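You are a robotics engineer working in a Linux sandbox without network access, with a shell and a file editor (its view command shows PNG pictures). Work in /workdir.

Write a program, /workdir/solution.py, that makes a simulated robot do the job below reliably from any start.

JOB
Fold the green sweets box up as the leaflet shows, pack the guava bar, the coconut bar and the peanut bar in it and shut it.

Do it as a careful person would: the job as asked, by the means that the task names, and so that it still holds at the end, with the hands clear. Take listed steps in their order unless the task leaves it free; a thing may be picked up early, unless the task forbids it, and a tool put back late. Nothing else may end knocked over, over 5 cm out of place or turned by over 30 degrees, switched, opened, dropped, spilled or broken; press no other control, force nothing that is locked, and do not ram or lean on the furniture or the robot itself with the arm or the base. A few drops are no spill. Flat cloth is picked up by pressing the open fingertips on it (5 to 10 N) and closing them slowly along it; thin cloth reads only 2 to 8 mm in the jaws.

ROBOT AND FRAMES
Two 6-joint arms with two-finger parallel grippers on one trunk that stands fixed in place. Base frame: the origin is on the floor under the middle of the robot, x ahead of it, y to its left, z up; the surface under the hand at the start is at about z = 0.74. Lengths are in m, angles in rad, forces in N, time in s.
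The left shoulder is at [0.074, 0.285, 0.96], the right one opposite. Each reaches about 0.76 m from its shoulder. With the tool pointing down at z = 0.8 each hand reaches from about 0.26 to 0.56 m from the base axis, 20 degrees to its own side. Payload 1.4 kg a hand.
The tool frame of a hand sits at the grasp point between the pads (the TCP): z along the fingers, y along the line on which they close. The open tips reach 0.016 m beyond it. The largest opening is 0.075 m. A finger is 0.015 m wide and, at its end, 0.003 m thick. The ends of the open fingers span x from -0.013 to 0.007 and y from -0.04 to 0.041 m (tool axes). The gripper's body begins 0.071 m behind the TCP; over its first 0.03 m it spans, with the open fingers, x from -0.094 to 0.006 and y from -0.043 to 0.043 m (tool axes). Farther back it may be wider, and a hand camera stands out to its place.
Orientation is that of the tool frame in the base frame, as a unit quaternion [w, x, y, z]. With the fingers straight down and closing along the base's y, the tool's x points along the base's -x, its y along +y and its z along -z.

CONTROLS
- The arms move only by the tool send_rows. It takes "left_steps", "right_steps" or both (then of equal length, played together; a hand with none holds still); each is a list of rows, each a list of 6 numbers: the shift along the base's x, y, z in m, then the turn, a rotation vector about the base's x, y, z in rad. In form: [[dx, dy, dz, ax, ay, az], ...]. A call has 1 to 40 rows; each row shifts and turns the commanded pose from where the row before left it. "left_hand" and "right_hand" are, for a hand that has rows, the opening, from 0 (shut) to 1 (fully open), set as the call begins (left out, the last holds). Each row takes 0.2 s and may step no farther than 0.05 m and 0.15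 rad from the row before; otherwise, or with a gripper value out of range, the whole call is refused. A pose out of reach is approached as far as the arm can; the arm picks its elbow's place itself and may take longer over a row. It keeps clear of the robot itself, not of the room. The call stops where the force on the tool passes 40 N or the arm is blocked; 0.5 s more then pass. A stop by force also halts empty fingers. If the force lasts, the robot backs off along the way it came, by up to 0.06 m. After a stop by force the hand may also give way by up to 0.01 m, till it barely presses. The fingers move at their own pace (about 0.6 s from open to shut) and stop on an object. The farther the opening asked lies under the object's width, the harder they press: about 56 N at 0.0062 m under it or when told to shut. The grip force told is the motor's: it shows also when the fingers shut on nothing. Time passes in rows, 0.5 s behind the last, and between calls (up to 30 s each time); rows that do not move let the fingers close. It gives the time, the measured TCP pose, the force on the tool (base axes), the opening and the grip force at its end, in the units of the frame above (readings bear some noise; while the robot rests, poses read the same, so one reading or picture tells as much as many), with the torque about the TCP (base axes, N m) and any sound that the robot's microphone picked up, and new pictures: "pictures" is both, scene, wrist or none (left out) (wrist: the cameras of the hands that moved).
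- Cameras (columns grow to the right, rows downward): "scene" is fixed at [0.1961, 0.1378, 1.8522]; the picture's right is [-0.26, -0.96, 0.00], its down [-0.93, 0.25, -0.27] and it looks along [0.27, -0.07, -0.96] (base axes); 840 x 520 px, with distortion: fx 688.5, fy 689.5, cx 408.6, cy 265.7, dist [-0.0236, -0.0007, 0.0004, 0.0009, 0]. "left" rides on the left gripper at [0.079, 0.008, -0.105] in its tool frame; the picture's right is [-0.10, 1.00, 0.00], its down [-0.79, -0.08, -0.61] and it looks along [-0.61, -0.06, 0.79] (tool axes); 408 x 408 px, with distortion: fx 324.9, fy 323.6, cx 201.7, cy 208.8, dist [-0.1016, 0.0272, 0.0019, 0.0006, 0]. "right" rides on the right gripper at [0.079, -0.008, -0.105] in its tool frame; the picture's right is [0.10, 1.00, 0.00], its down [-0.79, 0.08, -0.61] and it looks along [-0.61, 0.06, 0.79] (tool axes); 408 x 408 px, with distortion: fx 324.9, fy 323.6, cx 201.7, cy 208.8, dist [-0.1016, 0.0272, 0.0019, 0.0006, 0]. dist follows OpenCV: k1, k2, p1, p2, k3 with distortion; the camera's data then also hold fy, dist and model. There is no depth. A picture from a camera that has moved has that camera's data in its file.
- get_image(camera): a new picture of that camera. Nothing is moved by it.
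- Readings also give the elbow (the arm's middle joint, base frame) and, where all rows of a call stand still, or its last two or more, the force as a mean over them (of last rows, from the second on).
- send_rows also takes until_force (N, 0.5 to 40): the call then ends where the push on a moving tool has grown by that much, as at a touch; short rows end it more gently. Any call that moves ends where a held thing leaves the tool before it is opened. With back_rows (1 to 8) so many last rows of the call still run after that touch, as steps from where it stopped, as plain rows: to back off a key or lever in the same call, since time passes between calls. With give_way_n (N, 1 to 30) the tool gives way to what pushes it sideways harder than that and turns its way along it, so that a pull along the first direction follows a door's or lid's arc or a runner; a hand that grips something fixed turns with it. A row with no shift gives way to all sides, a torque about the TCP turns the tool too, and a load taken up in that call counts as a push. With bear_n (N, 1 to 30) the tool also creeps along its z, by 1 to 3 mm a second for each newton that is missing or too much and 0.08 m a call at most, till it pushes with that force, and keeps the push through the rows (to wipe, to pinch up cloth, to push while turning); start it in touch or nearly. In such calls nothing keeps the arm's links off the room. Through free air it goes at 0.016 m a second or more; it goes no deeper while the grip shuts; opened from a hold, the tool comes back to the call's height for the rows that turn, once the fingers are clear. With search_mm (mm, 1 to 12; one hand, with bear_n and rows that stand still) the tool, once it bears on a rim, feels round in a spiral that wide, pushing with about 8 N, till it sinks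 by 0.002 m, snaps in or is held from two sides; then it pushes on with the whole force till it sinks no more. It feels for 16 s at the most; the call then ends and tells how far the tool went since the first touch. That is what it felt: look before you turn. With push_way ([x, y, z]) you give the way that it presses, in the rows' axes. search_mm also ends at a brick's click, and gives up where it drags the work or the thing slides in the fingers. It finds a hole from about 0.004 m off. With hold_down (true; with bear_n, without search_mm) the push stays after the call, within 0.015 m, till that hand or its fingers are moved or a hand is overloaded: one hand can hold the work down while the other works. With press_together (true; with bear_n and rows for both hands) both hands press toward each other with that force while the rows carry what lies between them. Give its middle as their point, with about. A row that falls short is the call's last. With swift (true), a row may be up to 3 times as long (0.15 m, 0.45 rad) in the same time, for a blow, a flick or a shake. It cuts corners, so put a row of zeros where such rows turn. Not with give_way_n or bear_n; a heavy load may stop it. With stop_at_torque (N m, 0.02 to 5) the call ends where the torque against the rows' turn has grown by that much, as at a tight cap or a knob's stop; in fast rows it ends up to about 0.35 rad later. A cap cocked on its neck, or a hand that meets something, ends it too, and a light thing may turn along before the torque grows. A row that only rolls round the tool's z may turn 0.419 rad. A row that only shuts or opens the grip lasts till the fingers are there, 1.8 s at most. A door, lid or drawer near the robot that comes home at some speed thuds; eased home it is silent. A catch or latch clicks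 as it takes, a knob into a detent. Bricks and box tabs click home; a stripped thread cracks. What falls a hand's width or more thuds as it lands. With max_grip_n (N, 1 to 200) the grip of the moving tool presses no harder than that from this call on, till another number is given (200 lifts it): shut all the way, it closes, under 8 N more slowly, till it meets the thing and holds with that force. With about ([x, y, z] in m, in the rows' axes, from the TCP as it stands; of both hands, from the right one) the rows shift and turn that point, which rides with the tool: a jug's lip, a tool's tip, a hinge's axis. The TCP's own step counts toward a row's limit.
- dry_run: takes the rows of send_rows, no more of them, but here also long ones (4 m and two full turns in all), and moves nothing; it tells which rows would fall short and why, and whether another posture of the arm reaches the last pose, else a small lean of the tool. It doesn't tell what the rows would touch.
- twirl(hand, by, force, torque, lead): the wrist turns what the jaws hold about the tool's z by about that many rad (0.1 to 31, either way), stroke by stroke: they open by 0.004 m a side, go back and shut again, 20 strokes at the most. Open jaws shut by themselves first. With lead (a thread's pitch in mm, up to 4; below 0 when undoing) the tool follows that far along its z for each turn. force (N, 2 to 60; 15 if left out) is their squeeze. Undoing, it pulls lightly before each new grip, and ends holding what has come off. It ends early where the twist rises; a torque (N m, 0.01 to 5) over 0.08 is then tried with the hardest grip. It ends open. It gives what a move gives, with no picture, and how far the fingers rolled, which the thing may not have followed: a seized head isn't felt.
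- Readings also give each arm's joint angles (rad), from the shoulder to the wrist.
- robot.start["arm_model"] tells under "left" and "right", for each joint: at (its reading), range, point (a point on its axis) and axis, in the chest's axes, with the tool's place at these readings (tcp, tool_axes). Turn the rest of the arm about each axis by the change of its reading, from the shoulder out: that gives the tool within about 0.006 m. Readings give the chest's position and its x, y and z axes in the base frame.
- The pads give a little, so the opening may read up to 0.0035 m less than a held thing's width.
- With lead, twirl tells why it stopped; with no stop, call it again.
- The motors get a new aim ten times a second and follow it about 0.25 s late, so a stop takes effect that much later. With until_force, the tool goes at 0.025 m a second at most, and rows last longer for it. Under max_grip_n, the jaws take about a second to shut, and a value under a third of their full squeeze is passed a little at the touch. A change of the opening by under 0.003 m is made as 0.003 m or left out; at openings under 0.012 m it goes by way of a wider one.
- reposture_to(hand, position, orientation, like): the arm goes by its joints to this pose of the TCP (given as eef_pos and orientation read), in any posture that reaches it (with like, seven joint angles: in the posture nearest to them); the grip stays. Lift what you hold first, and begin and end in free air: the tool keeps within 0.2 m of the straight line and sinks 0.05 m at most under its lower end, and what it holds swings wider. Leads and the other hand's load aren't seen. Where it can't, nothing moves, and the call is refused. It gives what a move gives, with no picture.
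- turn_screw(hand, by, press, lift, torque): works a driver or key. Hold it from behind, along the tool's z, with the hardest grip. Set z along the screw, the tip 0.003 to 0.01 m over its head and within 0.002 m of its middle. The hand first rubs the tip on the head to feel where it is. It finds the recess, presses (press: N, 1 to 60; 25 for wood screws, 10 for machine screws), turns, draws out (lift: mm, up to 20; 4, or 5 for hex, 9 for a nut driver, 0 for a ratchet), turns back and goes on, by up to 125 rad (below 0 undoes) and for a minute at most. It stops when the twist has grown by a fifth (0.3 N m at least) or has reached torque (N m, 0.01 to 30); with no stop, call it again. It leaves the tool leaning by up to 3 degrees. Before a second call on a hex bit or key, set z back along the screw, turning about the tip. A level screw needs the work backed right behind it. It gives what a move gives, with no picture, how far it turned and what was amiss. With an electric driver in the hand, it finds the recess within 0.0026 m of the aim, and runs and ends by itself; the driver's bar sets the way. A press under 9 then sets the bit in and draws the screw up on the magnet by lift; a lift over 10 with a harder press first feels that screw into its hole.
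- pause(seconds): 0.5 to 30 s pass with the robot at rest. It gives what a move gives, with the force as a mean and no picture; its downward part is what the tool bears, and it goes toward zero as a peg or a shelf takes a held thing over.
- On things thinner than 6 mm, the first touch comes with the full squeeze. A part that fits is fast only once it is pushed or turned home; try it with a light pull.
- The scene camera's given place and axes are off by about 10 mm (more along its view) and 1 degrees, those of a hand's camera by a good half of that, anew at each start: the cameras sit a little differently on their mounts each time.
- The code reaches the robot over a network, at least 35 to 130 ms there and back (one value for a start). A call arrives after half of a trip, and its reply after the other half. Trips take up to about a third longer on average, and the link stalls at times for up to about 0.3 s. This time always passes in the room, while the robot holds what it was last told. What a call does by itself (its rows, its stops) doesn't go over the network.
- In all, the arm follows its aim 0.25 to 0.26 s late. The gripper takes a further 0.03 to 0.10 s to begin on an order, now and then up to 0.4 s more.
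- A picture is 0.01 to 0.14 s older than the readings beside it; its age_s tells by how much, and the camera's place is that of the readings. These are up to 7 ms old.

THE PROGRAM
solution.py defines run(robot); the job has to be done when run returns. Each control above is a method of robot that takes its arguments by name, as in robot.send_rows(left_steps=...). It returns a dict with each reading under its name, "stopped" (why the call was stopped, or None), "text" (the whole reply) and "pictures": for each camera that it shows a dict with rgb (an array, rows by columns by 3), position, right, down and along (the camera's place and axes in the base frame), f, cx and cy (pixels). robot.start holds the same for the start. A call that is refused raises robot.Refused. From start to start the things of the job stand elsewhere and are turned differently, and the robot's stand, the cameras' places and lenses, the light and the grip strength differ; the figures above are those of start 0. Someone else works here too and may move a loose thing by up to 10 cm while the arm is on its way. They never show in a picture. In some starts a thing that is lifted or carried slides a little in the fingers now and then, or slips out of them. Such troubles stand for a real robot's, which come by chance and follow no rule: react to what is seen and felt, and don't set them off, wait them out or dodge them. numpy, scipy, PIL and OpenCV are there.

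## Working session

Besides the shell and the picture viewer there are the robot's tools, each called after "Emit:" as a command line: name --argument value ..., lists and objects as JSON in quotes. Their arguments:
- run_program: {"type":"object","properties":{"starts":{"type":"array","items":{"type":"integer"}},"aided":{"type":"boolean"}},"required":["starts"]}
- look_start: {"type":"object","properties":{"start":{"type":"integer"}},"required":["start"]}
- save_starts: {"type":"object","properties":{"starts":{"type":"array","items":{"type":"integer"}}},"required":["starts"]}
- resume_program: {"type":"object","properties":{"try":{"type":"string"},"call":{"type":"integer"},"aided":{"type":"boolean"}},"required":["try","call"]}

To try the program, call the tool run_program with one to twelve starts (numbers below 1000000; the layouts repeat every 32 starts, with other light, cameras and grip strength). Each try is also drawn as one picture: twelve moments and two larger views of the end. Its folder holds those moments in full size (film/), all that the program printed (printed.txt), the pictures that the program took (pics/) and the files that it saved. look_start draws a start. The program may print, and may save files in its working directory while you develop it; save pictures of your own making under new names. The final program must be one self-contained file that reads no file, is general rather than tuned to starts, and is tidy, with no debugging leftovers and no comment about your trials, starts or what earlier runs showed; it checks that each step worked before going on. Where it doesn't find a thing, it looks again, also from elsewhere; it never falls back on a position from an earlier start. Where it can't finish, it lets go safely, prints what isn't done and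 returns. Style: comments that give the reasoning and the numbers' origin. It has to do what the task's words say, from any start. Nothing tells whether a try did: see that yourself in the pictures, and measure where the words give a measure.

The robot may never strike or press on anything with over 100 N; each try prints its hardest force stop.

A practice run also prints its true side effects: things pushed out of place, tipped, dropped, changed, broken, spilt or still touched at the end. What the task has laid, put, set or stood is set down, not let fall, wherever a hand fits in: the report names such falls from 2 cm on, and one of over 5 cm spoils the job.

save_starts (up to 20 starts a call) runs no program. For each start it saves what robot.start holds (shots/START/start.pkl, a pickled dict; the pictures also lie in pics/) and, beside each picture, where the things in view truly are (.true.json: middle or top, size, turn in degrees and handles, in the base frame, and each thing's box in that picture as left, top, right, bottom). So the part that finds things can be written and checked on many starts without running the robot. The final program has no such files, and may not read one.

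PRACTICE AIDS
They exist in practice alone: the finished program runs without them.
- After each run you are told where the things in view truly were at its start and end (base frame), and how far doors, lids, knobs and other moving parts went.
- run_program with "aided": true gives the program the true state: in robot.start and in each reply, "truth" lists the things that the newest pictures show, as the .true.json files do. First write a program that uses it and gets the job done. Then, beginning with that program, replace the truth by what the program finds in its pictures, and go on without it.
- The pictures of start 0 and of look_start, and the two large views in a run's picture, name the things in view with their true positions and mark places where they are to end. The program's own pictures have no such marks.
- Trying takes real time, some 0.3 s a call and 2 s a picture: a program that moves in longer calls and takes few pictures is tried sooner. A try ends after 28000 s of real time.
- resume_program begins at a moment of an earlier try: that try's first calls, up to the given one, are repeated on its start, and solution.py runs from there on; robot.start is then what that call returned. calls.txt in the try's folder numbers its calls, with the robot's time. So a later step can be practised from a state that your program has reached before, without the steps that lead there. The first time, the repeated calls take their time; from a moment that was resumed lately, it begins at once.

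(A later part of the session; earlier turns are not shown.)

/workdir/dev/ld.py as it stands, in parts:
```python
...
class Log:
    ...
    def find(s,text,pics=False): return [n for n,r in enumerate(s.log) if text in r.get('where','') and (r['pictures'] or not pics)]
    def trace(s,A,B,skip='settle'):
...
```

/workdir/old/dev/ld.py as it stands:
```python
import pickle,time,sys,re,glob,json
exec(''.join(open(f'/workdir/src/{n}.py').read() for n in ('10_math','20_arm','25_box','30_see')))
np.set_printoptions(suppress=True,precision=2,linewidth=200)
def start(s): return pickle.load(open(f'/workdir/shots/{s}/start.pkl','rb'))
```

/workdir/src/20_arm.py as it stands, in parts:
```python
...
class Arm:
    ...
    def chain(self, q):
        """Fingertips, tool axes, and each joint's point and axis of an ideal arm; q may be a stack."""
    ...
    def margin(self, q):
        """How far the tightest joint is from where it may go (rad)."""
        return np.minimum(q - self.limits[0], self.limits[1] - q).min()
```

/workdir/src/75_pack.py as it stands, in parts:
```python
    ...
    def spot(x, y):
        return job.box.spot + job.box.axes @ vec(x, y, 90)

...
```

```bash
cd /workdir; cat src/60_handle.py; cat dev/x; cat dev/lib.py 2>/dev/null | head -120; ls dev
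```

```text
# ---------------------------------------------------------------- handling the bars

PACKING_LEAN = 32                   # toward the camera: that swings the gripper's body clear of the standing lid
OPEN = 68                           # leaves 13 mm on either side of a bar
LOW = 28                            # a bar is carried just over the others, so it falls little if it slips


def grip(spot, lean, height=0):
    """The pose that holds a bar across its width, when it lies at this spot and height."""
    # The fingers end 3.5 mm over the ground; their low corner is 7 mm from their middle.
    return pose((*spot[:2], height + 3.5 + 7 * np.sin(np.radians(abs(lean)))), rot_z(spot[2]) @ hand(0, -lean))


def way_to_grip(job, name, leans):
    """An arm, a lean and the bar's spot, turned end for end if need be, for a grip that is free; or None."""
    bar, heights = job.bars[name], job.heights(without=name)
    near = job.left if bar.place[1] > job.box.place[1] else job.right
    for arm in (near, job.other(near)) if len(leans) > 1 else (near,):
        plane = heading(bar.place - arm.points[0])
        spots = sorted((bar.spot, bar.spot + 180 * UP), key=lambda spot: abs(wrap(spot[2] - plane)))
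        for lean in leans:
            for spot in spots:
                if all(job.allows(arm, grip(spot, lean, height), heights, OPEN) for height in (0, 60)):
                    return arm, lean, spot
    return None


def see_bar(job, name, view, aim):
    """See from close by that a bar lies about at this spot. Returns its exact spot, turned the same way round."""
    near = (length(CELLS - aim * (1, 1, 0)) < 40) & (job.table.support > 10)
    bar, shows = fit_bar(view, search_bar([view], name, near)[0])
    off = vec(*(bar.spot - aim)[:2], wrap(2 * (bar.spot - aim)[2]) / 2)
    if not shows or length(off[:2]) > 25 or abs(off[2]) > 15:
        raise Trouble(f"the {name} bar is not where it was")
    job.bars[name] = bar
    return aim + off


def draw_nearer(job, name):
    """Drag a bar that the fingers cannot get round toward the robot, with a fingertip on its top."""
    bar, heights = job.bars[name], job.heights(without=name)
    arm = job.left if bar.place[1] > 0 else job.right
    plane = heading(bar.place - arm.points[0])
    turns = (rot_z(plane) @ hand(body * arm.side, -lean) for lean in (25, 35, 45, 52) for body in (-70, 70))
    axes = next((axes for axes in turns if all(job.allows(arm, pose(bar.place + UP * height, axes), heights, 0)
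                                               for height in (8, 60))), None)
    if axes is None:
        raise Trouble(f"the {name} bar is out of reach")
    job.rest(job.other(arm))
    see_bar(job, name, *job.travel(arm, pose(bar.place + UP * 60, axes), opening=0, look=True), bar.spot)
    bar = job.bars[name]
    free = ndimage.distance_transform_edt(heights == 0)
    way = max((rot_z(plane + bend) @ vec(-80, 0, 0) for bend in (0, -30, 30, -60, 60)),
              key=lambda way: min(free[cell_of(bar.points() + way)].min(), 6))
    top = pose(bar.place + UP * BAR[2] / 2, axes)
    job.move(arm, shifted(top, z=10), step=15)
    job.settle(arm)
    job.move(arm, shifted(top, force=-3 * UP), shifted(top, force=unit(way) * 2 - 3 * UP),
             shifted(top, *way, force=unit(way) * 2 - 3 * UP), shifted(top, *way[:2], 40), step=8)
    bar.place = bar.place + way


def pick_up(job, name, leans):
    """Take a bar a little off the table. Returns the arm, its lean and the bar's spot."""
    for _ in range(3):
        if way := way_to_grip(job, name, leans):
            break
        draw_nearer(job, name)
        job.find_bars()
    else:
        raise Trouble(f"the {name} bar cannot be gripped")
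    arm, lean, spot = way
    job.rest(job.other(arm))
    # The second look comes at the last moment, as somebody may move the bar meanwhile.
    spot = see_bar(job, name, *job.travel(arm, grip(spot, lean, 60), opening=OPEN, max_grip_n=200, look=True), spot)
    job.move(arm, grip(spot, lean, 24), step=15)
    job.settle(arm)
    spot = see_bar(job, name, *job.move(arm, look=True), spot)
    job.move(arm, grip(spot, lean, 20), grip(spot, lean), step=10)
    job.move(arm, opening=0, max_grip_n=4, wait=8)          # soft sweets dent from 7 N on
    arm.carries = name
    check_grip(arm)
    job.move(arm, grip(spot, lean, LOW), step=10)
    check_grip(arm)
    return arm, lean, spot


def holds_bar(arm):
    return arm.carries and abs(arm.width - BAR[1]) < 5 and arm.grip > 1.5


def check_grip(arm):
    if not holds_bar(arm):
        raise Trouble(f"the {arm.carries} bar is not in the fingers")


def carry(job, arm, lean, start, goal):
    """Take the held bar to another spot, as low as the way allows, along a line or else a curve."""
    heights, shares = job.heights(without=arm.carries), np.linspace(0, 1, 13)[1:, None]
    outline = Bar("", np.zeros(3), np.eye(3)).points()
    plane = heading(goal - arm.points[0])
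    way = goal - (*start[:2], plane + wrap(start[2] - plane))       # the wrist cannot turn round behind
    for height in (LOW, 80, 130):
        for paces in ((1, 1, 1), (1, 1, 0.4), (1, 1, 2.5), (0.3, 1, 1), (0.3, 2.5, 2.5)):
            spots = goal - way * (1 - shares ** paces)
            poses = [grip(spot, lean, height) for spot in spots]
            if (heights[cell_of(laid(outline, spots))] % UNKNOWN).max() < height - 5 and \
                    all(job.allows(arm, step, heights % UNKNOWN, BAR[1], give=8) for step in poses):
                job.move(arm, grip(start, lean, height), *poses, step=20)
                return check_grip(arm)
    put_down(job, arm, grip(start, lean))
    raise Trouble("there is no way to carry the bar")


def put_down(job, arm, goal, opening=58):
    job.move(arm, shifted(goal, z=12), step=15)
    job.settle(arm)
    job.move(arm, shifted(goal, z=-1.5), step=5)
    check_grip(arm)
    arm.carries = None
    job.move(arm, opening=opening, wait=3)
    job.move(arm, shifted(goal, z=70), step=20, max_grip_n=200)


def park(job, name, needed):
    """Lay a bar down off the needed part of the table, pointing at the robot, where it is easy to take."""
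    arm, lean, start = pick_up(job, name, (0, -16, 16, PACKING_LEAN))
    others = [job.box.points()] + [bar.points() for other, bar in job.bars.items() if other != name]
    room = np.minimum(np.minimum(needed, job.table.support - 10), distance_to(np.vstack(others)) - 25)
    spots = np.mgrid[360:501:20, 260:501:15, 0:1].reshape(3, -1).T * vec(1, arm.side, 1)
    tightest = room[cell_of(laid(Bar("", np.zeros(3), np.eye(3)).points(), spots))].min(1)
    goal = spots[(np.minimum(tightest, 30) - length(spots) / 30).argmax()]
    carry(job, arm, lean, start, goal)
    put_down(job, arm, grip(goal, lean))
    see_bar(job, name, *job.move(arm, opening=OPEN, look=True), goal)


#!/bin/bash
cd /workdir; { echo "exec(open('/workdir/dev/ld.py').read())"; cat; } > /tmp/an$$.py; OPENBLAS_NUM_THREADS=1 python /tmp/an$$.py; rm /tmp/an$$.py
ba0.py
base.py
bk.py
build.sh
cal0.py
cal1.py
col0.py
d1.py
dry.py
e
e1.py
e10.py
e11.py
e12.py
e13.py
e14.py
e15.py
e16.py
e17.py
e18.py
e19.py
e2.py
e20.py
e3.py
e4.py
e5.py
e6.py
e7.py
e8.py
e9.py
ed.py
f1.py
fake.py
fit0.py
fr0.py
g1.py
g2.py
g3.py
g4.py
g5.py
g6.py
g7.py
g8.py
geo.py
hand.py
hooks.py
kin.py
lay.py
ld.py
mini.py
mk.sh
mont.py
reach.py
real.py
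rect0.py
rp.py
st0.py
st1.py
t1.py
t2.py
t3.py
t4.py
t5.py
t6.py
tcal.py
tip0.py
tip1.py
tl.py
top.py
tr.py
trunk.py
ts.py
wrap.py
x
x1.py
xp.py
```

```bash
cd /workdir; cat dev/ld.py; cat dev/hooks.py; cat dev/wrap.py; ls runs/064_start45 runs/064_start45/film
```

```text
import pickle,time,sys,re,glob,json,os
exec(''.join(open(f).read() for f in sorted(glob.glob('/workdir/src/*.py')))+'RESUME=None\n'+open('/workdir/dev/wrap.py').read())
def start(s): return pickle.load(open(f'/workdir/shots/{s}/start.pkl','rb'))
def overlay(view,box,camera=None,zoom=2,reach=3):
    camera=camera or view.camera
    im=cv2.resize(view.picture['rgb'][...,::-1],None,fx=zoom,fy=zoom,interpolation=cv2.INTER_CUBIC).copy()
    pts,out,panel,sc,miss=match_borders(view,view.tints,camera,box,reach)
    for p,m in zip(view.project(pts,camera),miss):
        cv2.circle(im,tuple(np.rint((p+.5)*zoom-.5).astype(int)),1,(255,255,0) if abs(m)<1.5 else (0,0,255),-1)
    return im
def sheet(ims,cols,out='/workdir/v/m.png'):
    ims=list(ims); ims+=[np.zeros_like(ims[0])]*(-len(ims)%cols)
    cv2.imwrite(out,np.vstack([np.hstack(ims[i:i+cols]) for i in range(0,len(ims),cols)]))
class Log:
    def __init__(s,run): s.dir=sorted(glob.glob(f'/workdir/runs/{run}*'),key=len)[0]; s.log=pickle.load(open(s.dir+'/log.pkl','rb')); s.tap=Tap(None,s.log[:1])
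    def job(s,n,after=False):
        j=Job(s.tap); r=s.log[n]; restore(j,r.get('after',r['state']) if after else r['state'],s.log)
        for a in j.arms: a.read(r)
        return j
    def views(s,n):
        j=s.job(n); r=_unpack(s.log[n]); return [View(a,r['pictures'][a.name]) for a in j.arms if a.name in r['pictures']]
    def truth(s,n): return Tap(None,s.log[:n+1])
    def find(s,text,pics=False): return [n for n,r in enumerate(s.log) if text in r.get('where','') and (r['pictures'] or not pics)]
    def trace(s,A,B,skip='settle'):
        f=lambda v:','.join('%.0f'%u for u in v); T=s.truth(A-1); last=dict(T.A); lb=None
        for n in range(A,min(B+1,len(s.log))):
            r=s.log[n]; T.note(r)
            if r['where'].startswith(skip) and n+1<len(s.log) and s.log[n+1]['where'].startswith(skip): continue
            j=s.job(n); b=j.box; t=[]; loc=lambda p:(p-b.place)@b.axes
            for a in j.arms:
                if a.name+'_steps' in r['call'] and (np.abs(r['call'][a.name+'_steps']).max()>1e-5 or a.name+'_hand' in r['call']):
                    t+=[a.name[0].upper(),f(loc(a.pose()[0])),'g',f(loc(a.pose(a.goal)[0])),'F',f(np.array(r[a.name+'_ft_force'])@b.axes),'w%.0f'%a.width]
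            for k in CREASES:
                if abs(T.A.get(k,0)-last.get(k,0))>2.5: last[k]=T.A[k]; t.append(f'{short(k)}{T.A[k]:.0f}')
            tr=T.T.get('green sweets box')
            if tr:
                now=np.r_[true_spot(T),tr['centre'][2]*1000-741,tr['tilt']]
                if lb is None or np.abs(wrap(now-lb)).max()>1.5: lb=now; t.append('box '+f(now))
            print(n,r['where'].split()[0],*t,'STOP' if r['stopped'] else '',r.get('heard') or '')
def bar_overlay(v,b,size=110,zoom=3):
    c=v.project(b.place); ims=[]
    for src in (v.picture['rgb'][...,::-1].copy(),cv2.cvtColor(((verdict(v,b.name).prod(2)+1)*127).astype(np.uint8),cv2.COLOR_GRAY2BGR)):
        im=cv2.warpAffine(src,np.array([[zoom,0,(size/2-c[0])*zoom],[0,zoom,(size/2-c[1])*zoom]]),(size*zoom,)*2,flags=cv2.INTER_CUBIC)
        for z,col in ((1,(255,0,0)),(-1,(0,200,0))):
            p=v.project((np.array([[1,1,z],[1,-1,z],[-1,-1,z],[-1,1,z]])*BAR/2)@b.axes.T+b.place)
            cv2.polylines(im,[np.rint((p-c+size/2)*zoom).astype(np.int32)],True,col,1)
        ims.append(im)
    return np.hstack(ims)
def _hook(cls,name,after):
    f=getattr(cls,name) if cls else globals()[name]
    def g(*a,**k):
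        r=f(*a,**k); after(r,*a,**k); TAP.log[-1]['after']=snap(TAP.job)
        return r
    setattr(cls,name,g) if cls else globals().__setitem__(name,g)
def _n(v): return ','.join('%.0f'%u for u in v)
_last={}
def _state(job):
    t=true_spot(TAP); e=job.box.spot; A=job.box.angles
    s=f'{TAP.n} t{TAP.last["t"]:.0f} {_n(e)}'
    if t is not None: s+=f' d{_n(np.r_[(e-t)[:2],wrap(e[2]-t[2])])}'
    for k in CREASES:
        a,b=A[k],TAP.A.get(k,A[k])
        if abs(a-b)>(11 if k in job.locked else 8): s+=f' {short(k)}{a:.0f}!{b:.0f}'
        elif abs(b-_last.get(k,0))>4: s+=f' {short(k)}{b:.0f}'; _last[k]=b
    return s
_hook(Job,'attempt',lambda r,job,what,step:print(step.__name__[:4] if 0 else ' '.join(w for w in what.split() if w not in('the','a'))[:14],_state(job)))
_hook(Job,'calibrate',lambda r,job,*a:print('cal',_state(job),len(job.sightings[-1][1])))
def _bars(job):
    return ' '.join(f'{n[0]}({_n(b.spot)})'+(f'd({_n((b.spot-t)[:2])})' if (t:=true_spot(TAP,n+" bar")) is not None and length((b.spot-t)[:2])>20 else '') for n,b in job.bars.items())
_hook(Job,'find_bars',lambda r,job,*a:print(TAP.n,'bars',_bars(job)) if TAP.n<20 or 'd(' in _bars(job) else None)
_hook(None,'choose_stations',lambda r,job:print('W',job.crosswise) if length(job.crosswise-CROSSWISE) else None)
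_hook(None,'park',lambda r,job,name,needed:print(TAP.n,'parked',name[0],_n(job.bars[name].spot)))
_hook(Job,'see',lambda r,job,*a:print(f'({r.seen}/{r.missing})',end=' ') if r.missing>0.12*r.seen else None)


# ================================================================ development wrapper
import pickle, time, traceback, copy, sys
np.set_printoptions(suppress=True,precision=1,linewidth=200)
def _pack(r):
    r=dict(r); r['pictures']={k:{**p,'rgb':cv2.imencode('.png',p['rgb'])[1]} for k,p in (r.get('pictures') or {}).items() if k!='scene'}; return r
def _unpack(r):
    r=dict(r); r['pictures']={k:{**p,'rgb':cv2.imdecode(p['rgb'],1)} for k,p in r['pictures'].items()}; return r
_ARM='errors table_colour carries command goal lead bias push q width grip'.split()
def snap(job):
    plain={k:v for k,v in job.__dict__.items() if k not in 'robot left right arms box table bars tips sightings'.split()}
    return copy.deepcopy(dict(plain=plain,arms=[{k:getattr(a,k) for k in _ARM} for a in job.arms],box=(job.box.spot,job.box.angles),
        bars={n:(b.place,b.axes) for n,b in job.bars.items()},stage=TAP.stage))
def restore(job,s,log):
    s=copy.deepcopy(s); s['plain'].pop('heard',0); job.__dict__.update(s['plain'])
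    for a,d in zip(job.arms,s['arms']): a.__dict__.update(d)
    job.box=Box(*s['box'][0],s['box'][1]); job.bars={n:Bar(n,*b) for n,b in s['bars'].items()}
    job.table=Table.__new__(Table); job.table.__dict__.update(log[0].get('table',{}))
class Tap:
    def __init__(s,robot,old=None):
        s.robot=robot; s.log=old or [_pack(robot.start)]; s.start=_unpack(s.log[0]); s.stage=0; s.job=None
        s.Refused=robot.Refused if robot else KeyboardInterrupt; s.A={}; s.T={}; s.live=True
        for r in s.log: s.note(r)
    @property
    def n(s): return len(s.log)-1
    def note(s,r):
        s.last=r
        for t in r.get('truth',[]):
            if 'now' in t and t['name'][17:] in LONG: s.A[LONG[t['name'][17:]]]=t['now']
            elif 'centre' in t: s.T[t['name']]=t
    def send_rows(s,**k):
        r=_pack(s.robot.send_rows(**k)); r['call']=k; r['state']=snap(s.job); f=sys._getframe(1); w=[]
        while f and len(w)<2:
            if f.f_code.co_name not in ('play','move','go','move_both','g','travel','approach'): w.append(f'{f.f_code.co_name}:{f.f_lineno-f.f_code.co_firstlineno}')
            f=f.f_back
        r['where']=' '.join(w)
        if r['stopped'] or 'short by' in r['text']:
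            t=[l for l in r['text'].split('\n') if 'short by' in l or 'stopped in' in l][0]
            print(len(s.log),'STOP',w[0],t.replace('out of reach, approached as far as the arm can','').replace('the force on the tool passed its limit at','').split('(the readings')[0][:130])
        if r.get('heard'): print(len(s.log),'heard',r['heard'])
        s.log.append(r); r=_unpack(r); s.note(r); return r
LONG={'front wall':'front','back wall':'back','lid':'lid','tuck flap':'tuck'}
for s_,n_ in ((1,'right'),(-1,'left')):
    LONG|={f'{n_} outer wall':('outer',s_),f'{n_} wall top':('top',s_),f'{n_} inner wall':('inner',s_),f'{n_} front ear':('front ear',s_),f'{n_} back ear':('back ear',s_),f'{n_} lid wing':('wing',s_)}
def short(k): return k[0].upper() if isinstance(k,str) else ('R' if k[1]>0 else 'L')+''.join(w[0] for w in k[0].split()).upper()
def fmt(A,lim=2.5): return ' '.join(f'{short(k)}{A[k]:.0f}' for k in CREASES if abs(A.get(k,0))>lim)
def true_spot(tap,name='green sweets box'):
    t=tap.T.get(name); return None if t is None else vec(t['centre'][0]*1000,t['centre'][1]*1000,t['yaw'])
_run=run; STAGES='prepare fold_walls fold_sides pack_bars shut_box'.split()
def run(robot):
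    global TAP
    old=None
    if robot.start['t']>0:
        import glob,os
        for d in sorted(glob.glob('/workdir/runs/*/calls.txt'))[::-1]:
            d=os.path.dirname(d)
            if any(f" {robot.start['t']+e:.1f} s" in open(d+'/calls.txt').read() for e in np.arange(-1,1.05,.1)) and os.path.exists(d+'/log.pkl'):
                lg=pickle.load(open(d+'/log.pkl','rb')); k=[i for i,r in enumerate(lg) if all(np.allclose(r[q],robot.start[q],rtol=0,atol=e) for q,e in (('t',1.05),('left_eef_pos',.008),('right_eef_pos',.008)))]
                k.sort(key=lambda i:abs(lg[i]['t']-robot.start['t'])+200*sum(length(vec(*lg[i][q])-robot.start[q]) for q in ('left_eef_pos','right_eef_pos')))
                if k and 'state' in lg[k[0]]: old=lg[:k[0]+1]; break
        assert old,[robot.start[q] for q in ('t','left_eef_pos','right_eef_pos')]
        if any(old[-1][q]!=robot.start[q] for q in ('t','left_eef_pos')): print([(old[-1][q],robot.start[q]) for q in ('t','left_eef_pos')])
    TAP=Tap(robot,old); s0=old and (old[-1].get('after') or old[-1]['state']); init=Job.__init__
    def init2(job,r):
        init(job,r); TAP.job=job
        if old:
            restore(job,s0,old)
            for a in job.arms: a.read(old[-1])
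    Job.__init__=init2
    for i,name in enumerate(STAGES):
        def stage(job,i=i,f=globals()[name]):
            TAP.stage=i
            if old and 'exp' in globals():
                if i==s0['stage']: exp(job)
            elif (not old or i>=s0['stage']) and i<=globals().get('LAST',9): f(job)
        globals()[name]=stage
    out=sys.stdout; sys.stdout=open('full.txt','w',buffering=1)
    try: _run(TAP)
    except Exception: traceback.print_exc(limit=-4,file=sys.stdout)
    finally:
        if TAP.job.table: TAP.log[0]['table']=TAP.job.table.__dict__
        pickle.dump(TAP.log,open('log.pkl','wb')); print('calls',TAP.n,'t',TAP.last['t']); sys.stdout=out; t=open('full.txt').read().split('\n'); print('troubles',sum('Trouble' in l for l in t),'|',t[-3][:200])
runs/064_start45:
calls.txt
film
film.png
full.txt
log.pkl
pics
printed.txt
solution.py

runs/064_start45/film:
00_0s.png
01_56s.png
02_98s.png
03_143s.png
04_217s.png
05_317s.png
06_449s.png
07_622s.png
08_855s.png
09_1003s.png
10_1170s.png
11_1349s.png
```

```bash
cd /workdir; dev/x <<'E'
L=Log('064_start45')
L.trace(478,520)
print()
L.trace(600,620)
E
```

```text
478 look:10 L -217,-102,195 g -224,-94,190 F 1,3,1 w75 R 227,-86,191 g 228,-86,190 F -0,2,1 w75 box 400,-21,-91,0,0  
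479 pinch:3 R 102,-57,132 g 102,-57,134 F 0,0,1 w45  
480 pinch:4 R 60,-56,91 g 59,-57,91 F 1,-1,2 w45  
481 pinch:4 R 61,-59,87 g 59,-57,91 F 0,2,-0 w45  
484 settle:10 R 59,-57,93 g 59,-57,91 F 1,-1,-1 w45  
485 pinch:5 R 8,-54,46 g 10,-57,42 F 0,-2,1 w45  
489 settle:10 R 9,-54,43 g 10,-57,42 F 1,-0,3 w45  
490 pinch:7 R 8,-55,43 g 10,-57,42 F 0,0,4 w2 box 403,-21,-92,0,0  
491 pinch_front:5 R 8,-56,43 g 10,-57,42 F -0,3,4 w2  
492 press:2 R 10,-58,41 g 10,-57,42 F -1,0,12 w2  
493 fold_wing:16 L -156,87,104 g -165,98,110 F 1,-4,0 w58  
494 fold_wing:16 L -155,87,104 g -165,98,110 F 1,-6,0 w58  
498 settle:10 L -165,98,110 g -165,98,110 F 1,2,0 w58  
499 fold_wing:17 L -106,102,115 g -109,104,115 F -1,7,-1 w58  
503 settle:10 L -109,105,115 g -109,104,115 F -0,4,0 w58  
504 fold_wing:19 L -49,93,127 g -55,57,118 F -2,2,1 w58 L6 T13 LW10  
505 fold_wing:22 L -34,84,121 g -32,47,116 F -4,8,-0 w30 LW13  
506 fold_wing:22 L -31,84,117 g -32,55,116 F -3,-2,1 w12 L2 LW8  
507 fold_wing:22 L -31,84,117 g -32,48,116 F -1,6,-2 w27 L6 T11 LW12  
508 fold_wing:23 L -90,73,118 g -92,48,116 F -0,-1,0 w28 L3  
509 fold_wing:24 L -181,20,127 g -175,-0,130 F -1,4,-1 w28 LW7  
510 press:2 R 4,-56,43 g 6,-57,42 F 2,-0,4 w2  
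511 let_go:3 R 4,-55,44 g 6,-57,42 F -0,1,1 w31  
512 let_go:4 R 56,-60,92 g 55,-57,92 F -1,1,0 w31  
513 let_go:5 R 98,-59,134 g 98,-56,134 F -0,-0,-1 w31  
514 look:10 L -217,-84,217 g -220,-99,190 F 0,2,0 w75 R 179,-85,190 g 178,-83,190 F 1,1,-0 w75 T14  
515 pinch:3 R 103,-61,130 g 102,-57,134 F -1,-0,1 w45  
516 pinch:4 R 62,-61,88 g 59,-57,91 F 0,0,1 w45  
517 pinch:4 R 62,-62,87 g 59,-57,91 F -0,3,-0 w45  
519 settle:10 R 60,-57,91 g 59,-57,91 F -1,1,-1 w45  
520 pinch:5 R 9,-55,44 g 10,-57,42 F 2,-1,1 w45  

600 fold_wing:17 L -108,97,114 g -109,104,115 F 0,-5,0 w58 box 408,-22,-94,1,0  
604 settle:10 L -109,81,114 g -109,104,115 F -0,8,-2 w58 LW11  
605 fold_wing:19 L -33,150,152 g -55,57,118 F 0,4,0 w58  
606 fold_wing:22 L -9,138,134 g -32,47,116 F -0,-3,-1 w30  
607 fold_wing:22 L -10,145,143 g -32,55,116 F -1,-3,0 w13  
608 fold_wing:22 L -9,139,136 g -32,48,116 F -0,5,-1 w28  
609 fold_wing:23 L -83,140,139 g -92,48,116 F 1,-3,-1 w28 LW7  
610 fold_wing:24 L -167,89,141 g -175,-0,130 F -1,5,0 w28  
611 release:2 L -167,83,134 g -167,89,141 F 0,1,1 w42  
612 draw_back:3 L -206,93,180 g -204,96,188 F -1,5,-1 w42  
613 rest:4 L -434,-137,228 g -432,-134,230 F -1,3,2 w42  
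615 settle:10 L -432,-134,230 g -432,-134,230 F 0,-1,-1 w42  
616 release:2 R 29,-75,14 g 5,-57,41 F -1,0,5 w16 box 394,-26,-92,0,0  
617 draw_back:3 R 83,-94,46 g 40,-57,90 F -1,2,-2 w16 box 365,-51,-86,0,0  
618 draw_back:3 R 118,-95,97 g 74,-57,139 F -1,-1,-1 w16 box 363,-52,-87,0,0  
619 rest:4 R 447,-109,186 g 406,-71,230 F -2,-2,-2 w16  
620 look:10 L -213,-108,191 g -214,-106,190 F -1,2,1 w75 R 225,-116,147 g 182,-77,190 F 1,2,0 w75  
```

View /workdir/runs/064_start45/film/10_1170s.png

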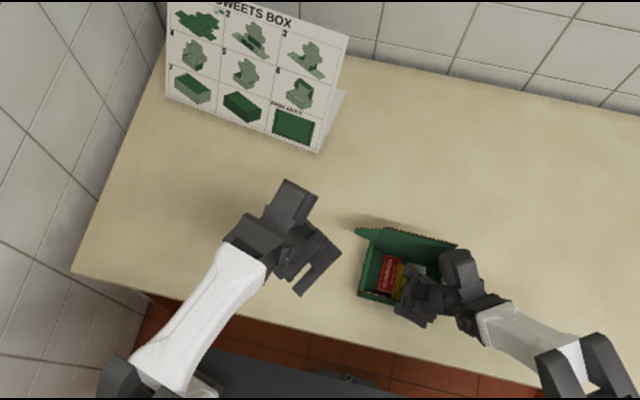

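```bash
cd /workdir; dev/x <<'E'
L=Log('064_start45')
np.set_printoptions(precision=2)
print(L.job(460).left.limits)
for n in list(range(452,480))+list(range(493,515)):
    r=L.log[n]
    if 'left_steps' not in r['call']: continue
    j=L.job(n); a=j.left
    if r['where'].startswith('settle') and L.log[n+1]['where'].startswith('settle'): continue
    print(n,r['where'].split()[0].ljust(13),'q',a.q,'c-q',a.command-a.q,'bias',a.bias, 'm%.2f'%a.margin(a.command))
print(L.log[465]['text'][:600])
E
```

```text
[[-2.51 -1.47  0.1  -1.47  0.1  -1.99]
 [ 2.95  1.99  2.98  1.47  3.04  1.99]]
454 settle:10     q [ 0.67  0.5   2.16 -0.09  0.95 -0.77] c-q [-0.01  0.06  0.05  0.13  0.06  0.02] bias [-0.01 -0.    0.01  0.   -0.02  0.01] m0.77
455 fold_wing:17  q [ 0.67  0.5   2.16 -0.09  0.95 -0.77] c-q [-0.01  0.06  0.05  0.13  0.06  0.02] bias [-0.01 -0.    0.01  0.   -0.02  0.01] m0.77
457 settle:10     q [ 0.67  0.5   2.16 -0.09  0.95 -0.77] c-q [-0.01  0.06  0.05  0.13  0.06  0.02] bias [-0.01 -0.    0.01  0.   -0.02  0.01] m0.77
458 fold_wing:19  q [ 0.67  0.5   2.16 -0.09  0.95 -0.77] c-q [-0.01  0.06  0.05  0.13  0.06  0.02] bias [-0.01 -0.    0.01  0.   -0.02  0.01] m0.77
459 fold_wing:22  q [ 0.67  0.5   2.16 -0.09  0.95 -0.77] c-q [-0.01  0.06  0.05  0.13  0.06  0.01] bias [-0.01 -0.    0.01  0.   -0.02  0.01] m0.77
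460 fold_wing:22  q [ 0.67  0.49  2.16 -0.09  0.95 -0.77] c-q [-0.01  0.06  0.05  0.13  0.06  0.01] bias [-0.01 -0.    0.01  0.   -0.02  0.01] m0.77
461 fold_wing:22  q [ 0.67  0.49  2.16 -0.09  0.95 -0.77] c-q [-0.01  0.06  0.05  0.13  0.06  0.01] bias [-0.01 -0.    0.01  0.   -0.02  0.01] m0.77
462 fold_wing:23  q [ 0.67  0.49  2.16 -0.09  0.95 -0.77] c-q [-0.01  0.06  0.05  0.13  0.06  0.01] bias [-0.01 -0.    0.01  0.   -0.02  0.01] m0.77
463 fold_wing:24  q [ 0.67  0.49  2.16 -0.09  0.95 -0.77] c-q [-0.01  0.06  0.05  0.13  0.06  0.01] bias [-0.01 -0.    0.01  0.   -0.02  0.01] m0.77
464 press:2       q [ 0.66  0.49  2.16 -0.11  0.95 -0.77] c-q [-0.01  0.01  0.01  0.03 -0.01  0.01] bias [-0.01 -0.    0.01  0.   -0.02  0.01] m0.81
465 let_go:3      q [ 0.66  0.49  2.16 -0.11  0.95 -0.77] c-q [-0.01  0.01  0.01  0.04 -0.01  0.01] bias [-0.01 -0.    0.01  0.   -0.02  0.01] m0.81
471 release:2     q [ 0.66  0.49  2.16 -0.11  0.95 -0.77] c-q [-0.  0. -0. -0.  0. -0.] bias [0. 0. 0. 0. 0. 0.] m0.82
472 draw_back:3   q [ 0.57  0.29  2.26  0.06  0.9  -0.87] c-q [-0.    0.   -0.07  0.06 -0.01 -0.  ] bias [0. 0. 0. 0. 0. 0.] m0.79
473 draw_back:3   q [ 0.48  0.12  2.22  0.34  0.85 -0.98] c-q [ 0.    0.01 -0.09  0.04 -0.01  0.  ] bias [0. 0. 0. 0. 0. 0.] m0.74
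474 rest:4        q [-0.44  0.12  1.73  1.28  1.55 -0.45] c-q [ 0.04  0.03 -0.09  0.04  0.01  0.04] bias [0. 0. 0. 0. 0. 0.] m0.14
477 settle:10     q [-0.4   0.14  1.66  1.32  1.56 -0.42] c-q [ 0.04  0.04 -0.09  0.05  0.01  0.04] bias [ 0.04  0.02 -0.07  0.04  0.    0.03] m0.09
478 look:10       q [ 0.33 -0.23  2.15  0.85  1.38 -0.26] c-q [ 0.02  0.04 -0.07  0.02  0.01  0.02] bias [ 0.04  0.02 -0.07  0.04  0.    0.03] m0.59
493 fold_wing:16  q [0.01 1.16 0.92 1.4  0.74 1.1 ] c-q [ 0.02  0.07 -0.18  0.11 -0.01  0.03] bias [ 0.04  0.02 -0.07  0.04  0.    0.03] m-0.04
494 fold_wing:16  q [0.02 1.16 0.92 1.39 0.74 1.11] c-q [ 0.02  0.07 -0.19  0.1  -0.01  0.02] bias [ 0.04  0.02 -0.07  0.04  0.    0.03] m-0.03
498 settle:10     q [-0.    1.2   0.81  1.45  0.74  1.1 ] c-q [ 0.01  0.09 -0.21  0.12 -0.01  0.02] bias [ 0.02  0.07 -0.2   0.11 -0.    0.02] m-0.10
499 fold_wing:17  q [0.12 1.17 0.85 1.31 0.7  1.27] c-q [ 0.02  0.07 -0.23  0.13 -0.01  0.02] bias [ 0.02  0.07 -0.2   0.11 -0.    0.02] m0.03
503 settle:10     q [0.11 1.19 0.81 1.34 0.7  1.26] c-q [ 0.01  0.1  -0.22  0.11  0.01  0.02] bias [ 0.01  0.1  -0.23  0.13  0.01  0.01] m0.01
504 fold_wing:19  q [0.24 0.77 1.58 0.45 0.71 1.89] c-q [ 0.02  0.04 -0.1   0.08  0.    0.  ] bias [ 0.01  0.1  -0.23  0.13  0.01  0.01] m0.10
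505 fold_wing:22  q [0.28 0.75 1.65 0.36 0.73 1.98] c-q [ 0.04  0.02 -0.09  0.1   0.01 -0.  ] bias [ 0.01  0.1  -0.23  0.13  0.01  0.01] m0.02
506 fold_wing:22  q [0.29 0.78 1.6  0.42 0.73 1.96] c-q [ 0.02  0.04 -0.11  0.08  0.01 -0.  ] bias [ 0.01  0.1  -0.23  0.13  0.01  0.01] m0.04
507 fold_wing:22  q [0.29 0.76 1.64 0.36 0.74 1.98] c-q [ 0.03  0.01 -0.09  0.11  0.   -0.01] bias [ 0.01  0.1  -0.23  0.13  0.01  0.01] m0.02
508 fold_wing:23  q [0.16 0.75 1.64 0.58 0.69 1.74] c-q [ 0.01  0.02 -0.1   0.07 -0.    0.  ] bias [ 0.01  0.1  -0.23  0.13  0.01  0.01] m0.25
509 fold_wing:24  q [-0.05  0.84  1.45  1.22  0.76  1.04] c-q [ 0.02  0.   -0.09  0.05  0.01  0.02] bias [ 0.01  0.1  -0.23  0.13  0.01  0.01] m0.19
514 look:10       q [ 0.3  -0.14  1.99  0.93  1.39 -0.28] c-q [ 0.02  0.04 -0.08  0.03  0.02  0.  ] bias [ 0.01  0.1  -0.23  0.13  0.01  0.01] m0.51
t: 1073.7
left_eef_pos: [0.3421, -0.0114, 0.7992]
left_orientation: [0.296, 0.665, 0.627, -0.278]
left_ft_force: [0.5, -0.6, 0.0]
left_mean force: [0.3, -0.14, 0.22]
left_moment: [0.01, 0.01, 0.02]
left_gripper_width: 0.0306
left_grip_force: 0.2
left_joint angles: [0.661, 0.49, 0.0, 2.164, -0.112, 0.946, -0.77]
left_elbow: [0.174, 0.2109, 1.193]
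left hand out of reach, approached as far as the arm can: row 1 (row 1: the arm can't take that pose from this posture; short by 0.0 m and 0.052 rad)
right_eef_pos: [0.3948, -0.2071, 0.881]
right_orientation: [-0.326, 0.548, 0.723, 0.267]
right_ft_forc
```

```bash
cd /workdir; dev/x <<'E'
L=Log('064_start45')
np.set_printoptions(precision=1)
for n in list(range(462,478)):
    r=L.log[n]
    j=L.job(n); a=j.left
    c=r['call']
    tot=np.array(c['left_steps']).sum(0)*[1000,1000,1000,57.3,57.3,57.3] if 'left_steps' in c else None
    cp=a.chain(a.command); 
    print(n,r['where'].split()[0].ljust(13),len(c.get('left_steps',[])),tot,'eef',np.array(r['left_eef_pos'])*1000,'cmd',cp[0]-cp[1][:,2]*16+[0,0,740],'w%.0f'%a.width,np.array(r['left_ft_force']),[k for k in c if 'steps' not in k], r['stopped'])
print(L.log[465]['text'][600:])
L=Log('064_start58')
for n in list(range(436,466)):
    r=L.log[n]
    j=L.job(n); a=j.left
    c=r['call']
    tot=np.array(c['left_steps']).sum(0)*[1000,1000,1000,57.3,57.3,57.3] if 'left_steps' in c else None
    cp=a.chain(a.command); 
    print(n,r['where'].split()[0].ljust(13),len(c.get('left_steps',[])),tot,'eef',np.array(r['left_eef_pos'])*1000,'cmd',cp[0]-cp[1][:,2]*16+[0,0,740],'w%.0f'%a.width,np.array(r['left_ft_force']),'m%.2f'%a.margin(a.command), r['stopped'])
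E
```

```text
462 fold_wing:23  8 [0. 0. 0. 0. 0. 0.] eef [337.7  -9.1 795.3] cmd [300.8  37.6 748.9] w2 [ 1.9  0.  14.7] [] None
463 fold_wing:24  6 [0. 0. 0. 0. 0. 0.] eef [337.8  -9.1 795.3] cmd [300.8  37.6 748.9] w2 [ 1.9 -0.4 14.9] [] None
464 press:2       3 [ 33.1 -40.9  42.7 -10.8  -7.3  -2. ] eef [340.6 -11.3 798.6] cmd [333.9  -3.3 791.6] w2 [ 1.7 -0.5  2.4] [] None
465 let_go:3      3 [ 0.  0.  0.  0. -0.  0.] eef [342.1 -11.4 799.2] cmd [333.9  -3.3 791.6] w31 [ 0.5 -0.6  0. ] ['left_hand'] None
466 release:2     0 None eef [342.1 -11.4 799.2] cmd [342.3 -11.4 799.7] w31 [ 0.4 -1.9 -0.3] ['right_hand', 'max_grip_n'] None
467 draw_back:3   0 None eef [342.  -11.5 799.1] cmd [342.3 -11.4 799.7] w31 [ 0.1  0.3 -0.3] [] None
468 rest:4        0 None eef [341.9 -11.4 799.1] cmd [342.3 -11.4 799.7] w31 [ 0.6  0.  -0.1] [] None
469 settle:10     0 None eef [341.9 -11.4 799.1] cmd [342.3 -11.4 799.7] w31 [ 1.  -0.1  0.3] [] None
470 settle:10     0 None eef [341.9 -11.4 799.1] cmd [342.3 -11.4 799.7] w31 [ 1.3 -0.1  0.3] [] None
471 release:2     3 [ 0. -0.  0.  0. -0. -0.] eef [341.6 -11.5 799. ] cmd [342.3 -11.4 799.7] w44 [-1.2  1.5  0.1] ['left_hand', 'max_grip_n'] None
472 draw_back:3   5 [-1.1 37.4 50.9 -0.2 -0.2 -0.3] eef [330.6  33.2 835.9] cmd [341.3  26.  850.5] w44 [ 1.3 -1.7 -1.2] [] None
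473 draw_back:3   5 [ 5.6 33.  53.4 -0.4 -1.   0.1] eef [331.2  68.1 885.2] cmd [346.9  59.  904. ] w44 [-0.4  0.3 -1.8] [] None
474 rest:4        20 [-37.9 365.8  79.2  47.1  36.8  83.7] eef [293.7 428.9 971.2] cmd [308.9 424.7 983.2] w44 [-1.7 -0.8 -0.6] [] None
475 settle:10     1 [ 6.1 -8.1  8.1  0.1  0.1 -0.7] eef [301.6 425.1 978.9] cmd [315.  416.6 991.3] w44 [0.5 0.7 0.1] [] None
476 settle:10     1 [ 2.6 -2.5  3.3  0.  -0.1 -0.2] eef [304.1 422.8 982.6] cmd [317.7 414.1 994.6] w44 [-2.4  0.3 -1.6] [] None
477 settle:10     1 [ 1.4 -1.   0.9 -0.   0.  -0.1] eef [305.2 420.8 983.3] cmd [319.  413.  995.5] w44 [-3.2 -0.7 -1.7] [] None
e: [2.3, -0.8, -0.8]
right_mean force: [2.04, -0.45, -0.78]
right_moment: [0.02, 0.05, -0.04]
right_gripper_width: 0.0279
right_grip_force: 0.1
right_joint angles: [-0.154, 0.724, 0.0, 1.656, 1.185, 0.785, 0.967]
right_elbow: [0.2529, -0.3299, 1.1579]
left joints allow a turn about the tool's z of: [1.222, -2.967]
chest position: [-0.0, -0.0001, 0.9601]
chest axes: [[1.0, 0.0, 0.0], [0.0, 1.0, 0.0], [0.0, 0.0, 1.0]]
stops so far: 1, the hardest at 40 N
436 let_go:4      5 [ 9.  48.  60.1 -1.7 -1.8 -0.2] eef [349.4  40.6 853.2] cmd [351.   39.9 858.3] w30 [ 0.2 -1.1 -2.4] m0.68 None
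437 let_go:5      2 [ 9.3 41.  46.2 -0.3 -1.3  0.5] eef [358.3  82.6 897.2] cmd [360.4  80.9 904.5] w30 [ 0.5 -0.7 -2.2] m0.64 None
438 look:10       22 [-47.  118.7  46.1  23.2  17.4  57.1] eef [316.2 197.3 951.2] cmd [313.4 199.6 950.7] w75 [ 1.9 -0.6  0.2] m0.65 None
439 pinch:3       0 None eef [315.9 197.5 951. ] cmd [313.4 199.6 950.7] w75 [ 0.3 -0.6  0.7] m0.65 None
440 pinch:4       0 None eef [315.8 197.6 950.9] cmd [313.4 199.6 950.7] w75 [ 1.2 -0.7 -0.1] m0.65 None
441 pinch:4       0 None eef [315.8 197.6 950.9] cmd [313.4 199.6 950.7] w75 [0.9 0.1 0.1] m0.65 None
442 settle:10     0 None eef [315.7 197.6 950.9] cmd [313.4 199.6 950.7] w75 [ 1.4 -0.5 -0.5] m0.65 None
443 settle:10     0 None eef [315.7 197.6 950.9] cmd [313.4 199.6 950.7] w75 [0.9 0.1 0.4] m0.65 None
444 pinch:5       0 None eef [315.8 197.8 950.7] cmd [313.4 199.6 950.7] w75 [ 1.1 -0.7  0.3] m0.65 None
445 settle:10     0 None eef [315.8 197.8 950.7] cmd [313.4 199.6 950.7] w75 [ 1.2 -0.3 -0.1] m0.65 None
446 settle:10     0 None eef [315.8 197.8 950.7] cmd [313.4 199.6 950.7] w75 [ 1.4 -0.7  0.1] m0.65 None
447 settle:10     0 None eef [315.7 197.8 950.7] cmd [313.4 199.6 950.7] w75 [ 1.4  0.7 -0.5] m0.65 None
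448 settle:10     0 None eef [315.7 197.8 950.7] cmd [313.4 199.6 950.7] w75 [ 2.1 -0.5  1. ] m0.65 None
449 pinch:7       0 None eef [315.7 197.9 950.6] cmd [313.4 199.6 950.7] w75 [ 1.2 -0.6 -0.1] m0.65 None
450 pinch_front:5 0 None eef [315.6 197.9 950.6] cmd [313.4 199.6 950.7] w75 [ 0.7 -1.   0. ] m0.65 None
451 press:2       0 None eef [315.6 197.9 950.6] cmd [313.4 199.6 950.7] w75 [ 0.2 -0.5  0.4] m0.65 None
452 fold_wing:16  25 [208.5 -55.4 -82.  -33.5  88.4  75.5] eef [531.7 147.6 864.1] cmd [521.9 144.2 868.7] w58 [-6.7 -1.5  0. ] m-0.02 None
453 fold_wing:16  1 [ 2.8 -6.4  0.2 -0.1 -0.2 -0.1] eef [539.  140.9 866.5] cmd [524.7 137.8 868.9] w58 [-5.9 -0.6  0.1] m-0.02 None
454 settle:10     1 [-6.6  0.1  3.4  0.   3.1  0.1] eef [539.6 140.2 867.4] cmd [518.1 137.9 872.3] w58 [ 0.2 -1.4 -1.3] m-0.07 None
455 settle:10     1 [-7.3  0.5  2.7  0.1  2.8 -0.2] eef [526.2 139.8 856.8] cmd [510.8 138.4 875. ] w58 [-0.5 -1.2 -1.5] m-0.12 None
456 settle:10     1 [-0.1  1.6  8.5 -0.1 -0.5 -0.5] eef [526.  139.8 856.8] cmd [510.7 140.  883.5] w58 [ 1.1 -0.9 -2. ] m-0.16 None
457 release:2     3 [-0. -0.  0.  0. -0.  0.] eef [526.  139.7 856.9] cmd [526.2 139.6 856.7] w72 [ 1.2 -0.5 -1. ] m0.07 None
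458 draw_back:3   5 [ 7.1 38.9 50.6  0.9 -2.9  3.6] eef [526.8 142.1 857.3] cmd [533.3 178.5 907.2] w72 [ 1.3 -1.2 -2.4] m-0.01 None
459 draw_back:3   5 [ 6.9 38.9 50.6  0.9 -2.9  3.6] eef [523.  144.8 864.4] cmd [533.7 181.  907.2] w72 [ 3.9 -0.9 -1.4] m-0.01 None
460 rest:4        18 [-204.2  271.4  121.9   47.6  -46.6  -60. ] eef [523.4 144.9 880.4] cmd [319.  416.3 986.6] w72 [ 2.6 -0.7 -1.6] m0.18 None
461 release:2     0 None eef [523.4 144.9 880.3] cmd [523.8 144.8 880.4] w72 [ 3.  -1.3 -1.4] m0.05 None
462 draw_back:3   0 None eef [523.4 144.9 880.3] cmd [523.8 144.8 880.4] w72 [ 3.2 -0.2 -0.9] m0.05 None
463 draw_back:3   0 None eef [523.4 145.  880.4] cmd [523.8 144.8 880.4] w72 [ 3.  -0.9 -1.6] m0.05 None
464 rest:4        0 None eef [523.4 145.1 880.5] cmd [523.8 144.8 880.4] w72 [ 2.2 -0.7 -1. ] m0.05 None
465 look:10       21 [-200.4   48.    72.    38.9  -86.5  -76.1] eef [307.1 194.  966.9] cmd [323.4 192.8 952.5] w75 [ 1.2 -0.5  1.1] m0.67 None
```

```bash
cd /workdir; dev/x <<'E'
np.set_printoptions(precision=3)
L=Log('064_start58')
for n in list(range(452,461)):
    r=L.log[n]; j=L.job(n); a=j.left
    print(n,r['where'].split()[0].ljust(13),'q',a.q,'goal',a.goal,'c',a.command,np.array(r['left_ft_force']),r['left_moment'])
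print(L.log[456]['text'][:900])
for run in ('064_start52','064_start67','064_start49','064_start55'):
    L=Log(run)
    for n in L.find('fold_wing:16'):
        r=L.log[n]; j=L.job(n)
        for a in j.arms:
            if not a.push.any(): print(run,n,a.name,j.box.spot.round(),'q',a.q,'goal',a.goal,'bias',a.bias)
E
grep -h -B1 -A1 "Trouble" runs/064_start{52,67,49,55}/full.txt | cut -c1-200
```

```text
452 fold_wing:16  q [0.    1.262 0.681 1.388 0.684 1.038] goal [-0.001  1.268  0.657  1.466  0.683  1.043] c [0.004 1.281 0.65  1.482 0.674 1.049] [-6.7 -1.5  0. ] [0.1, -0.3, -0.06]
453 fold_wing:16  q [0.012 1.278 0.634 1.374 0.681 1.056] goal [0.012 1.283 0.625 1.466 0.679 1.061] c [0.017 1.296 0.618 1.482 0.67  1.066] [-5.9 -0.6  0.1] [0.02, -0.38, -0.02]
454 settle:10     q [0.012 1.281 0.625 1.379 0.677 1.065] goal [0.012 1.283 0.625 1.466 0.679 1.061] c [0.017 1.298 0.613 1.537 0.669 1.069] [ 0.2 -1.4 -1.3] [0.03, -0.47, 0.0]
455 settle:10     q [0.014 1.279 0.689 1.398 0.677 1.075] goal [0.012 1.283 0.625 1.466 0.679 1.061] c [0.016 1.299 0.613 1.59  0.672 1.064] [-0.5 -1.2 -1.5] [0.05, -0.45, 0.01]
456 settle:10     q [0.014 1.278 0.691 1.398 0.679 1.075] goal [0.012 1.283 0.625 1.466 0.679 1.061] c [0.014 1.301 0.575 1.63  0.674 1.047] [ 1.1 -0.9 -2. ] [0.05, -0.44, 0.01]
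457 release:2     q [0.014 1.278 0.691 1.398 0.679 1.075] goal [0.014 1.278 0.691 1.398 0.679 1.075] c [0.014 1.278 0.691 1.398 0.679 1.075] [ 1.2 -0.5 -1. ] [-0.02, -0.49, -0.01]
458 draw_back:3   q [0.009 1.278 0.691 1.398 0.679 1.07 ] goal [-0.062  1.179  0.687  1.466  0.687  1.057] c [-0.066  1.165  0.697  1.472  0.696  1.054] [ 1.3 -1.2 -2.4] [0.01, -0.46, -0.03]
459 draw_back:3   q [0.003 1.246 0.726 1.408 0.679 1.07 ] goal [-0.067  1.179  0.687  1.466  0.687  1.052] c [-0.071  1.165  0.697  1.472  0.696  1.049] [ 3.9 -0.9 -1.4] [-0.01, -0.34, 0.03]
460 rest:4        q [0.003 1.206 0.738 1.414 0.679 1.072] goal [-0.386  0.135  1.648  1.291  1.496 -0.468] c [-0.39   0.121  1.658  1.285  1.505 -0.476] [ 2.6 -0.7 -1.6] [-0.02, -0.4, 0.01]
t: 1024.8
left_eef_pos: [0.526, 0.1398, 0.8568]
left_orientation: [-0.309, -0.495, 0.749, -0.315]
left_ft_force: [1.1, -0.9, -2.0]
left_moment: [0.05, -0.44, 0.01]
left_gripper_width: 0.0578
left_grip_force: 0.0
left_joint angles: [0.014, 1.278, 0.0, 0.691, 1.398, 0.679, 1.075]
left_elbow: [0.333, 0.296, 1.036]
left hand out of reach, approached as far as the arm can: row 1 (row 1: joint 4 at its end (1 is at the shoulder); short by 0.01 m and 0.017 rad)
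right_eef_pos: [0.3523, -0.0364, 0.7888]
right_orientation: [0.282, -0.612, 0.692, 0.258]
right_ft_force: [1.0, 0.3, 13.1]
right_moment: [0.0, 0.05, 0.0]
right_gripper_width: 0.0025
right_grip_force: 55.1
right_joint angles: [0.559, 0.461, 0.0, 2.239, -0.11, 0.981, -0.719]
right_elbow: [0.1758, -0.227, 1.1961]
left joints allow a turn about the tool's z of: [0.0, -0.873]
right joints allow a turn about the tool's z of: [2.967, -1.222]
ch
064_start52 418 right [403. -16. -90.] q [-0.11   1.182  0.838  1.461  0.717  1.035] goal [-0.113  1.191  0.84   1.466  0.713  1.024] bias [ 0.    -0.007 -0.002 -0.002  0.002  0.005]
064_start52 419 right [403. -16. -90.] q [-0.11   1.182  0.838  1.461  0.717  1.035] goal [-0.113  1.191  0.841  1.466  0.713  1.025] bias [ 0.    -0.007 -0.002 -0.002  0.002  0.005]
064_start52 446 left [407. -12. -91.] q [-0.021  1.222  0.801  1.426  0.726  1.059] goal [-0.021  1.223  0.771  1.436  0.722  1.054] bias [ 0.     0.     0.012 -0.003 -0.    -0.   ]
064_start52 447 left [406. -15. -91.] q [-0.017  1.216  0.826  1.4    0.721  1.073] goal [-0.016  1.209  0.799  1.416  0.719  1.064] bias [ 0.     0.     0.012 -0.003 -0.    -0.   ]
064_start67 448 right [384. -34. -92.] q [-0.108  1.065  1.075  1.354  0.798  0.937] goal [-0.111  1.076  1.073  1.351  0.787  0.933] bias [ 0.006 -0.015  0.008  0.007  0.003  0.005]
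064_start67 449 right [383. -36. -92.] q [-0.115  1.063  1.107  1.339  0.794  0.944] goal [-0.118  1.062  1.101  1.335  0.786  0.936] bias [ 0.006 -0.015  0.008  0.007  0.003  0.005]
064_start67 478 left [385. -31. -93.] q [-0.007  1.157  0.904  1.419  0.717  1.159] goal [0.001 1.17  0.877 1.425 0.724 1.165] bias [-0.008  0.002  0.007 -0.    -0.007 -0.009]
064_start67 479 left [385. -35. -93.] q [0.003 1.166 0.888 1.419 0.717 1.168] goal [0.011 1.181 0.855 1.432 0.723 1.17 ] bias [-0.008  0.002  0.007 -0.    -0.007 -0.009]
064_start49 429 right [398. -21. -91.] q [-0.113  1.143  0.92   1.48   0.742  1.072] goal [-0.114  1.14   0.95   1.466  0.74   1.069] bias [ 0.002 -0.012  0.003 -0.009 -0.     0.005]
064_start49 430 right [394. -20. -91.] q [-0.108  1.14   0.939  1.478  0.742  1.068] goal [-0.11   1.137  0.958  1.466  0.741  1.064] bias [ 0.002 -0.012  0.003 -0.009 -0.     0.005]
064_start49 462 left [395. -15. -92.] q [0.    1.201 0.808 1.496 0.768 1.103] goal [-0.008  1.188  0.845  1.466  0.759  1.092] bias [ 0.008 -0.009  0.006  0.012  0.003  0.009]
064_start49 463 left [397. -21. -92.] q [0.01  1.201 0.815 1.485 0.764 1.117] goal [0.003 1.194 0.834 1.466 0.755 1.106] bias [ 0.008 -0.009  0.006  0.012  0.003  0.009]
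064_start55 414 right [406. -19. -93.] q [-0.131  1.122  0.969  1.421  0.735  1.047] goal [-0.13   1.118  0.991  1.415  0.735  1.041] bias [-0.001 -0.009 -0.003  0.003 -0.003  0.001]
064_start55 415 right [406. -19. -93.] q [-0.134  1.121  0.97   1.419  0.735  1.047] goal [-0.132  1.113  1.001  1.409  0.735  1.042] bias [-0.001 -0.009 -0.003  0.003 -0.003  0.001]
064_start55 443 left [408. -16. -94.] q [0.007 1.264 0.663 1.497 0.735 1.159] goal [0.007 1.254 0.688 1.466 0.735 1.173] bias [ 0.002 -0.002 -0.001  0.015 -0.004 -0.011]
064_start55 444 left [408. -20. -95.] q [0.017 1.267 0.66  1.494 0.733 1.173] goal [0.018 1.261 0.673 1.466 0.733 1.182] bias [ 0.002 -0.002 -0.001  0.015 -0.004 -0.011]
457 STOP let_go:3 right hand : row 1 (row 1: the arm can't take that pose from this posture; short by 0.0 m and 0.052 rad)
Trouble on the way to fold a wing in: a hand was stopped on its way.
fold wing in 470 t1036 412,-16,-90 d-5,1,1 LW91
--
(37/358) (61/33) 547 STOP survey:7 right hand : row 1 (row 1: joint 4 at its end (1 is at the shoulder); short by 0.03 m and 0.017 rad)
Trouble on the way to see the box: a hand was stopped on its way.
(46/396) (430/58) shut lid 555 t1184 345,-63,-90 d-8,1,1 L14 T83
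--
(443/67) pack coconut b 378 t882 387,-35,-92 d-5,-5,-1
Trouble on the way to pack the peanut bar: the peanut bar is not where it was.
(444/55) pack peanut ba 398 t919 387,-34,-92 d-5,-4,-1
--
14 bars g(412,344,48) c(388,-312,78) p(524,276,-90)
Trouble on the way to move the coconut bar aside: the coconut bar is not where it was.
53 parked c 357,-425,0
--
32 parked c 359,-426,-1
Trouble on the way to move the peanut bar aside: the peanut bar is not where it was.
75 parked p 503,321,-0
```

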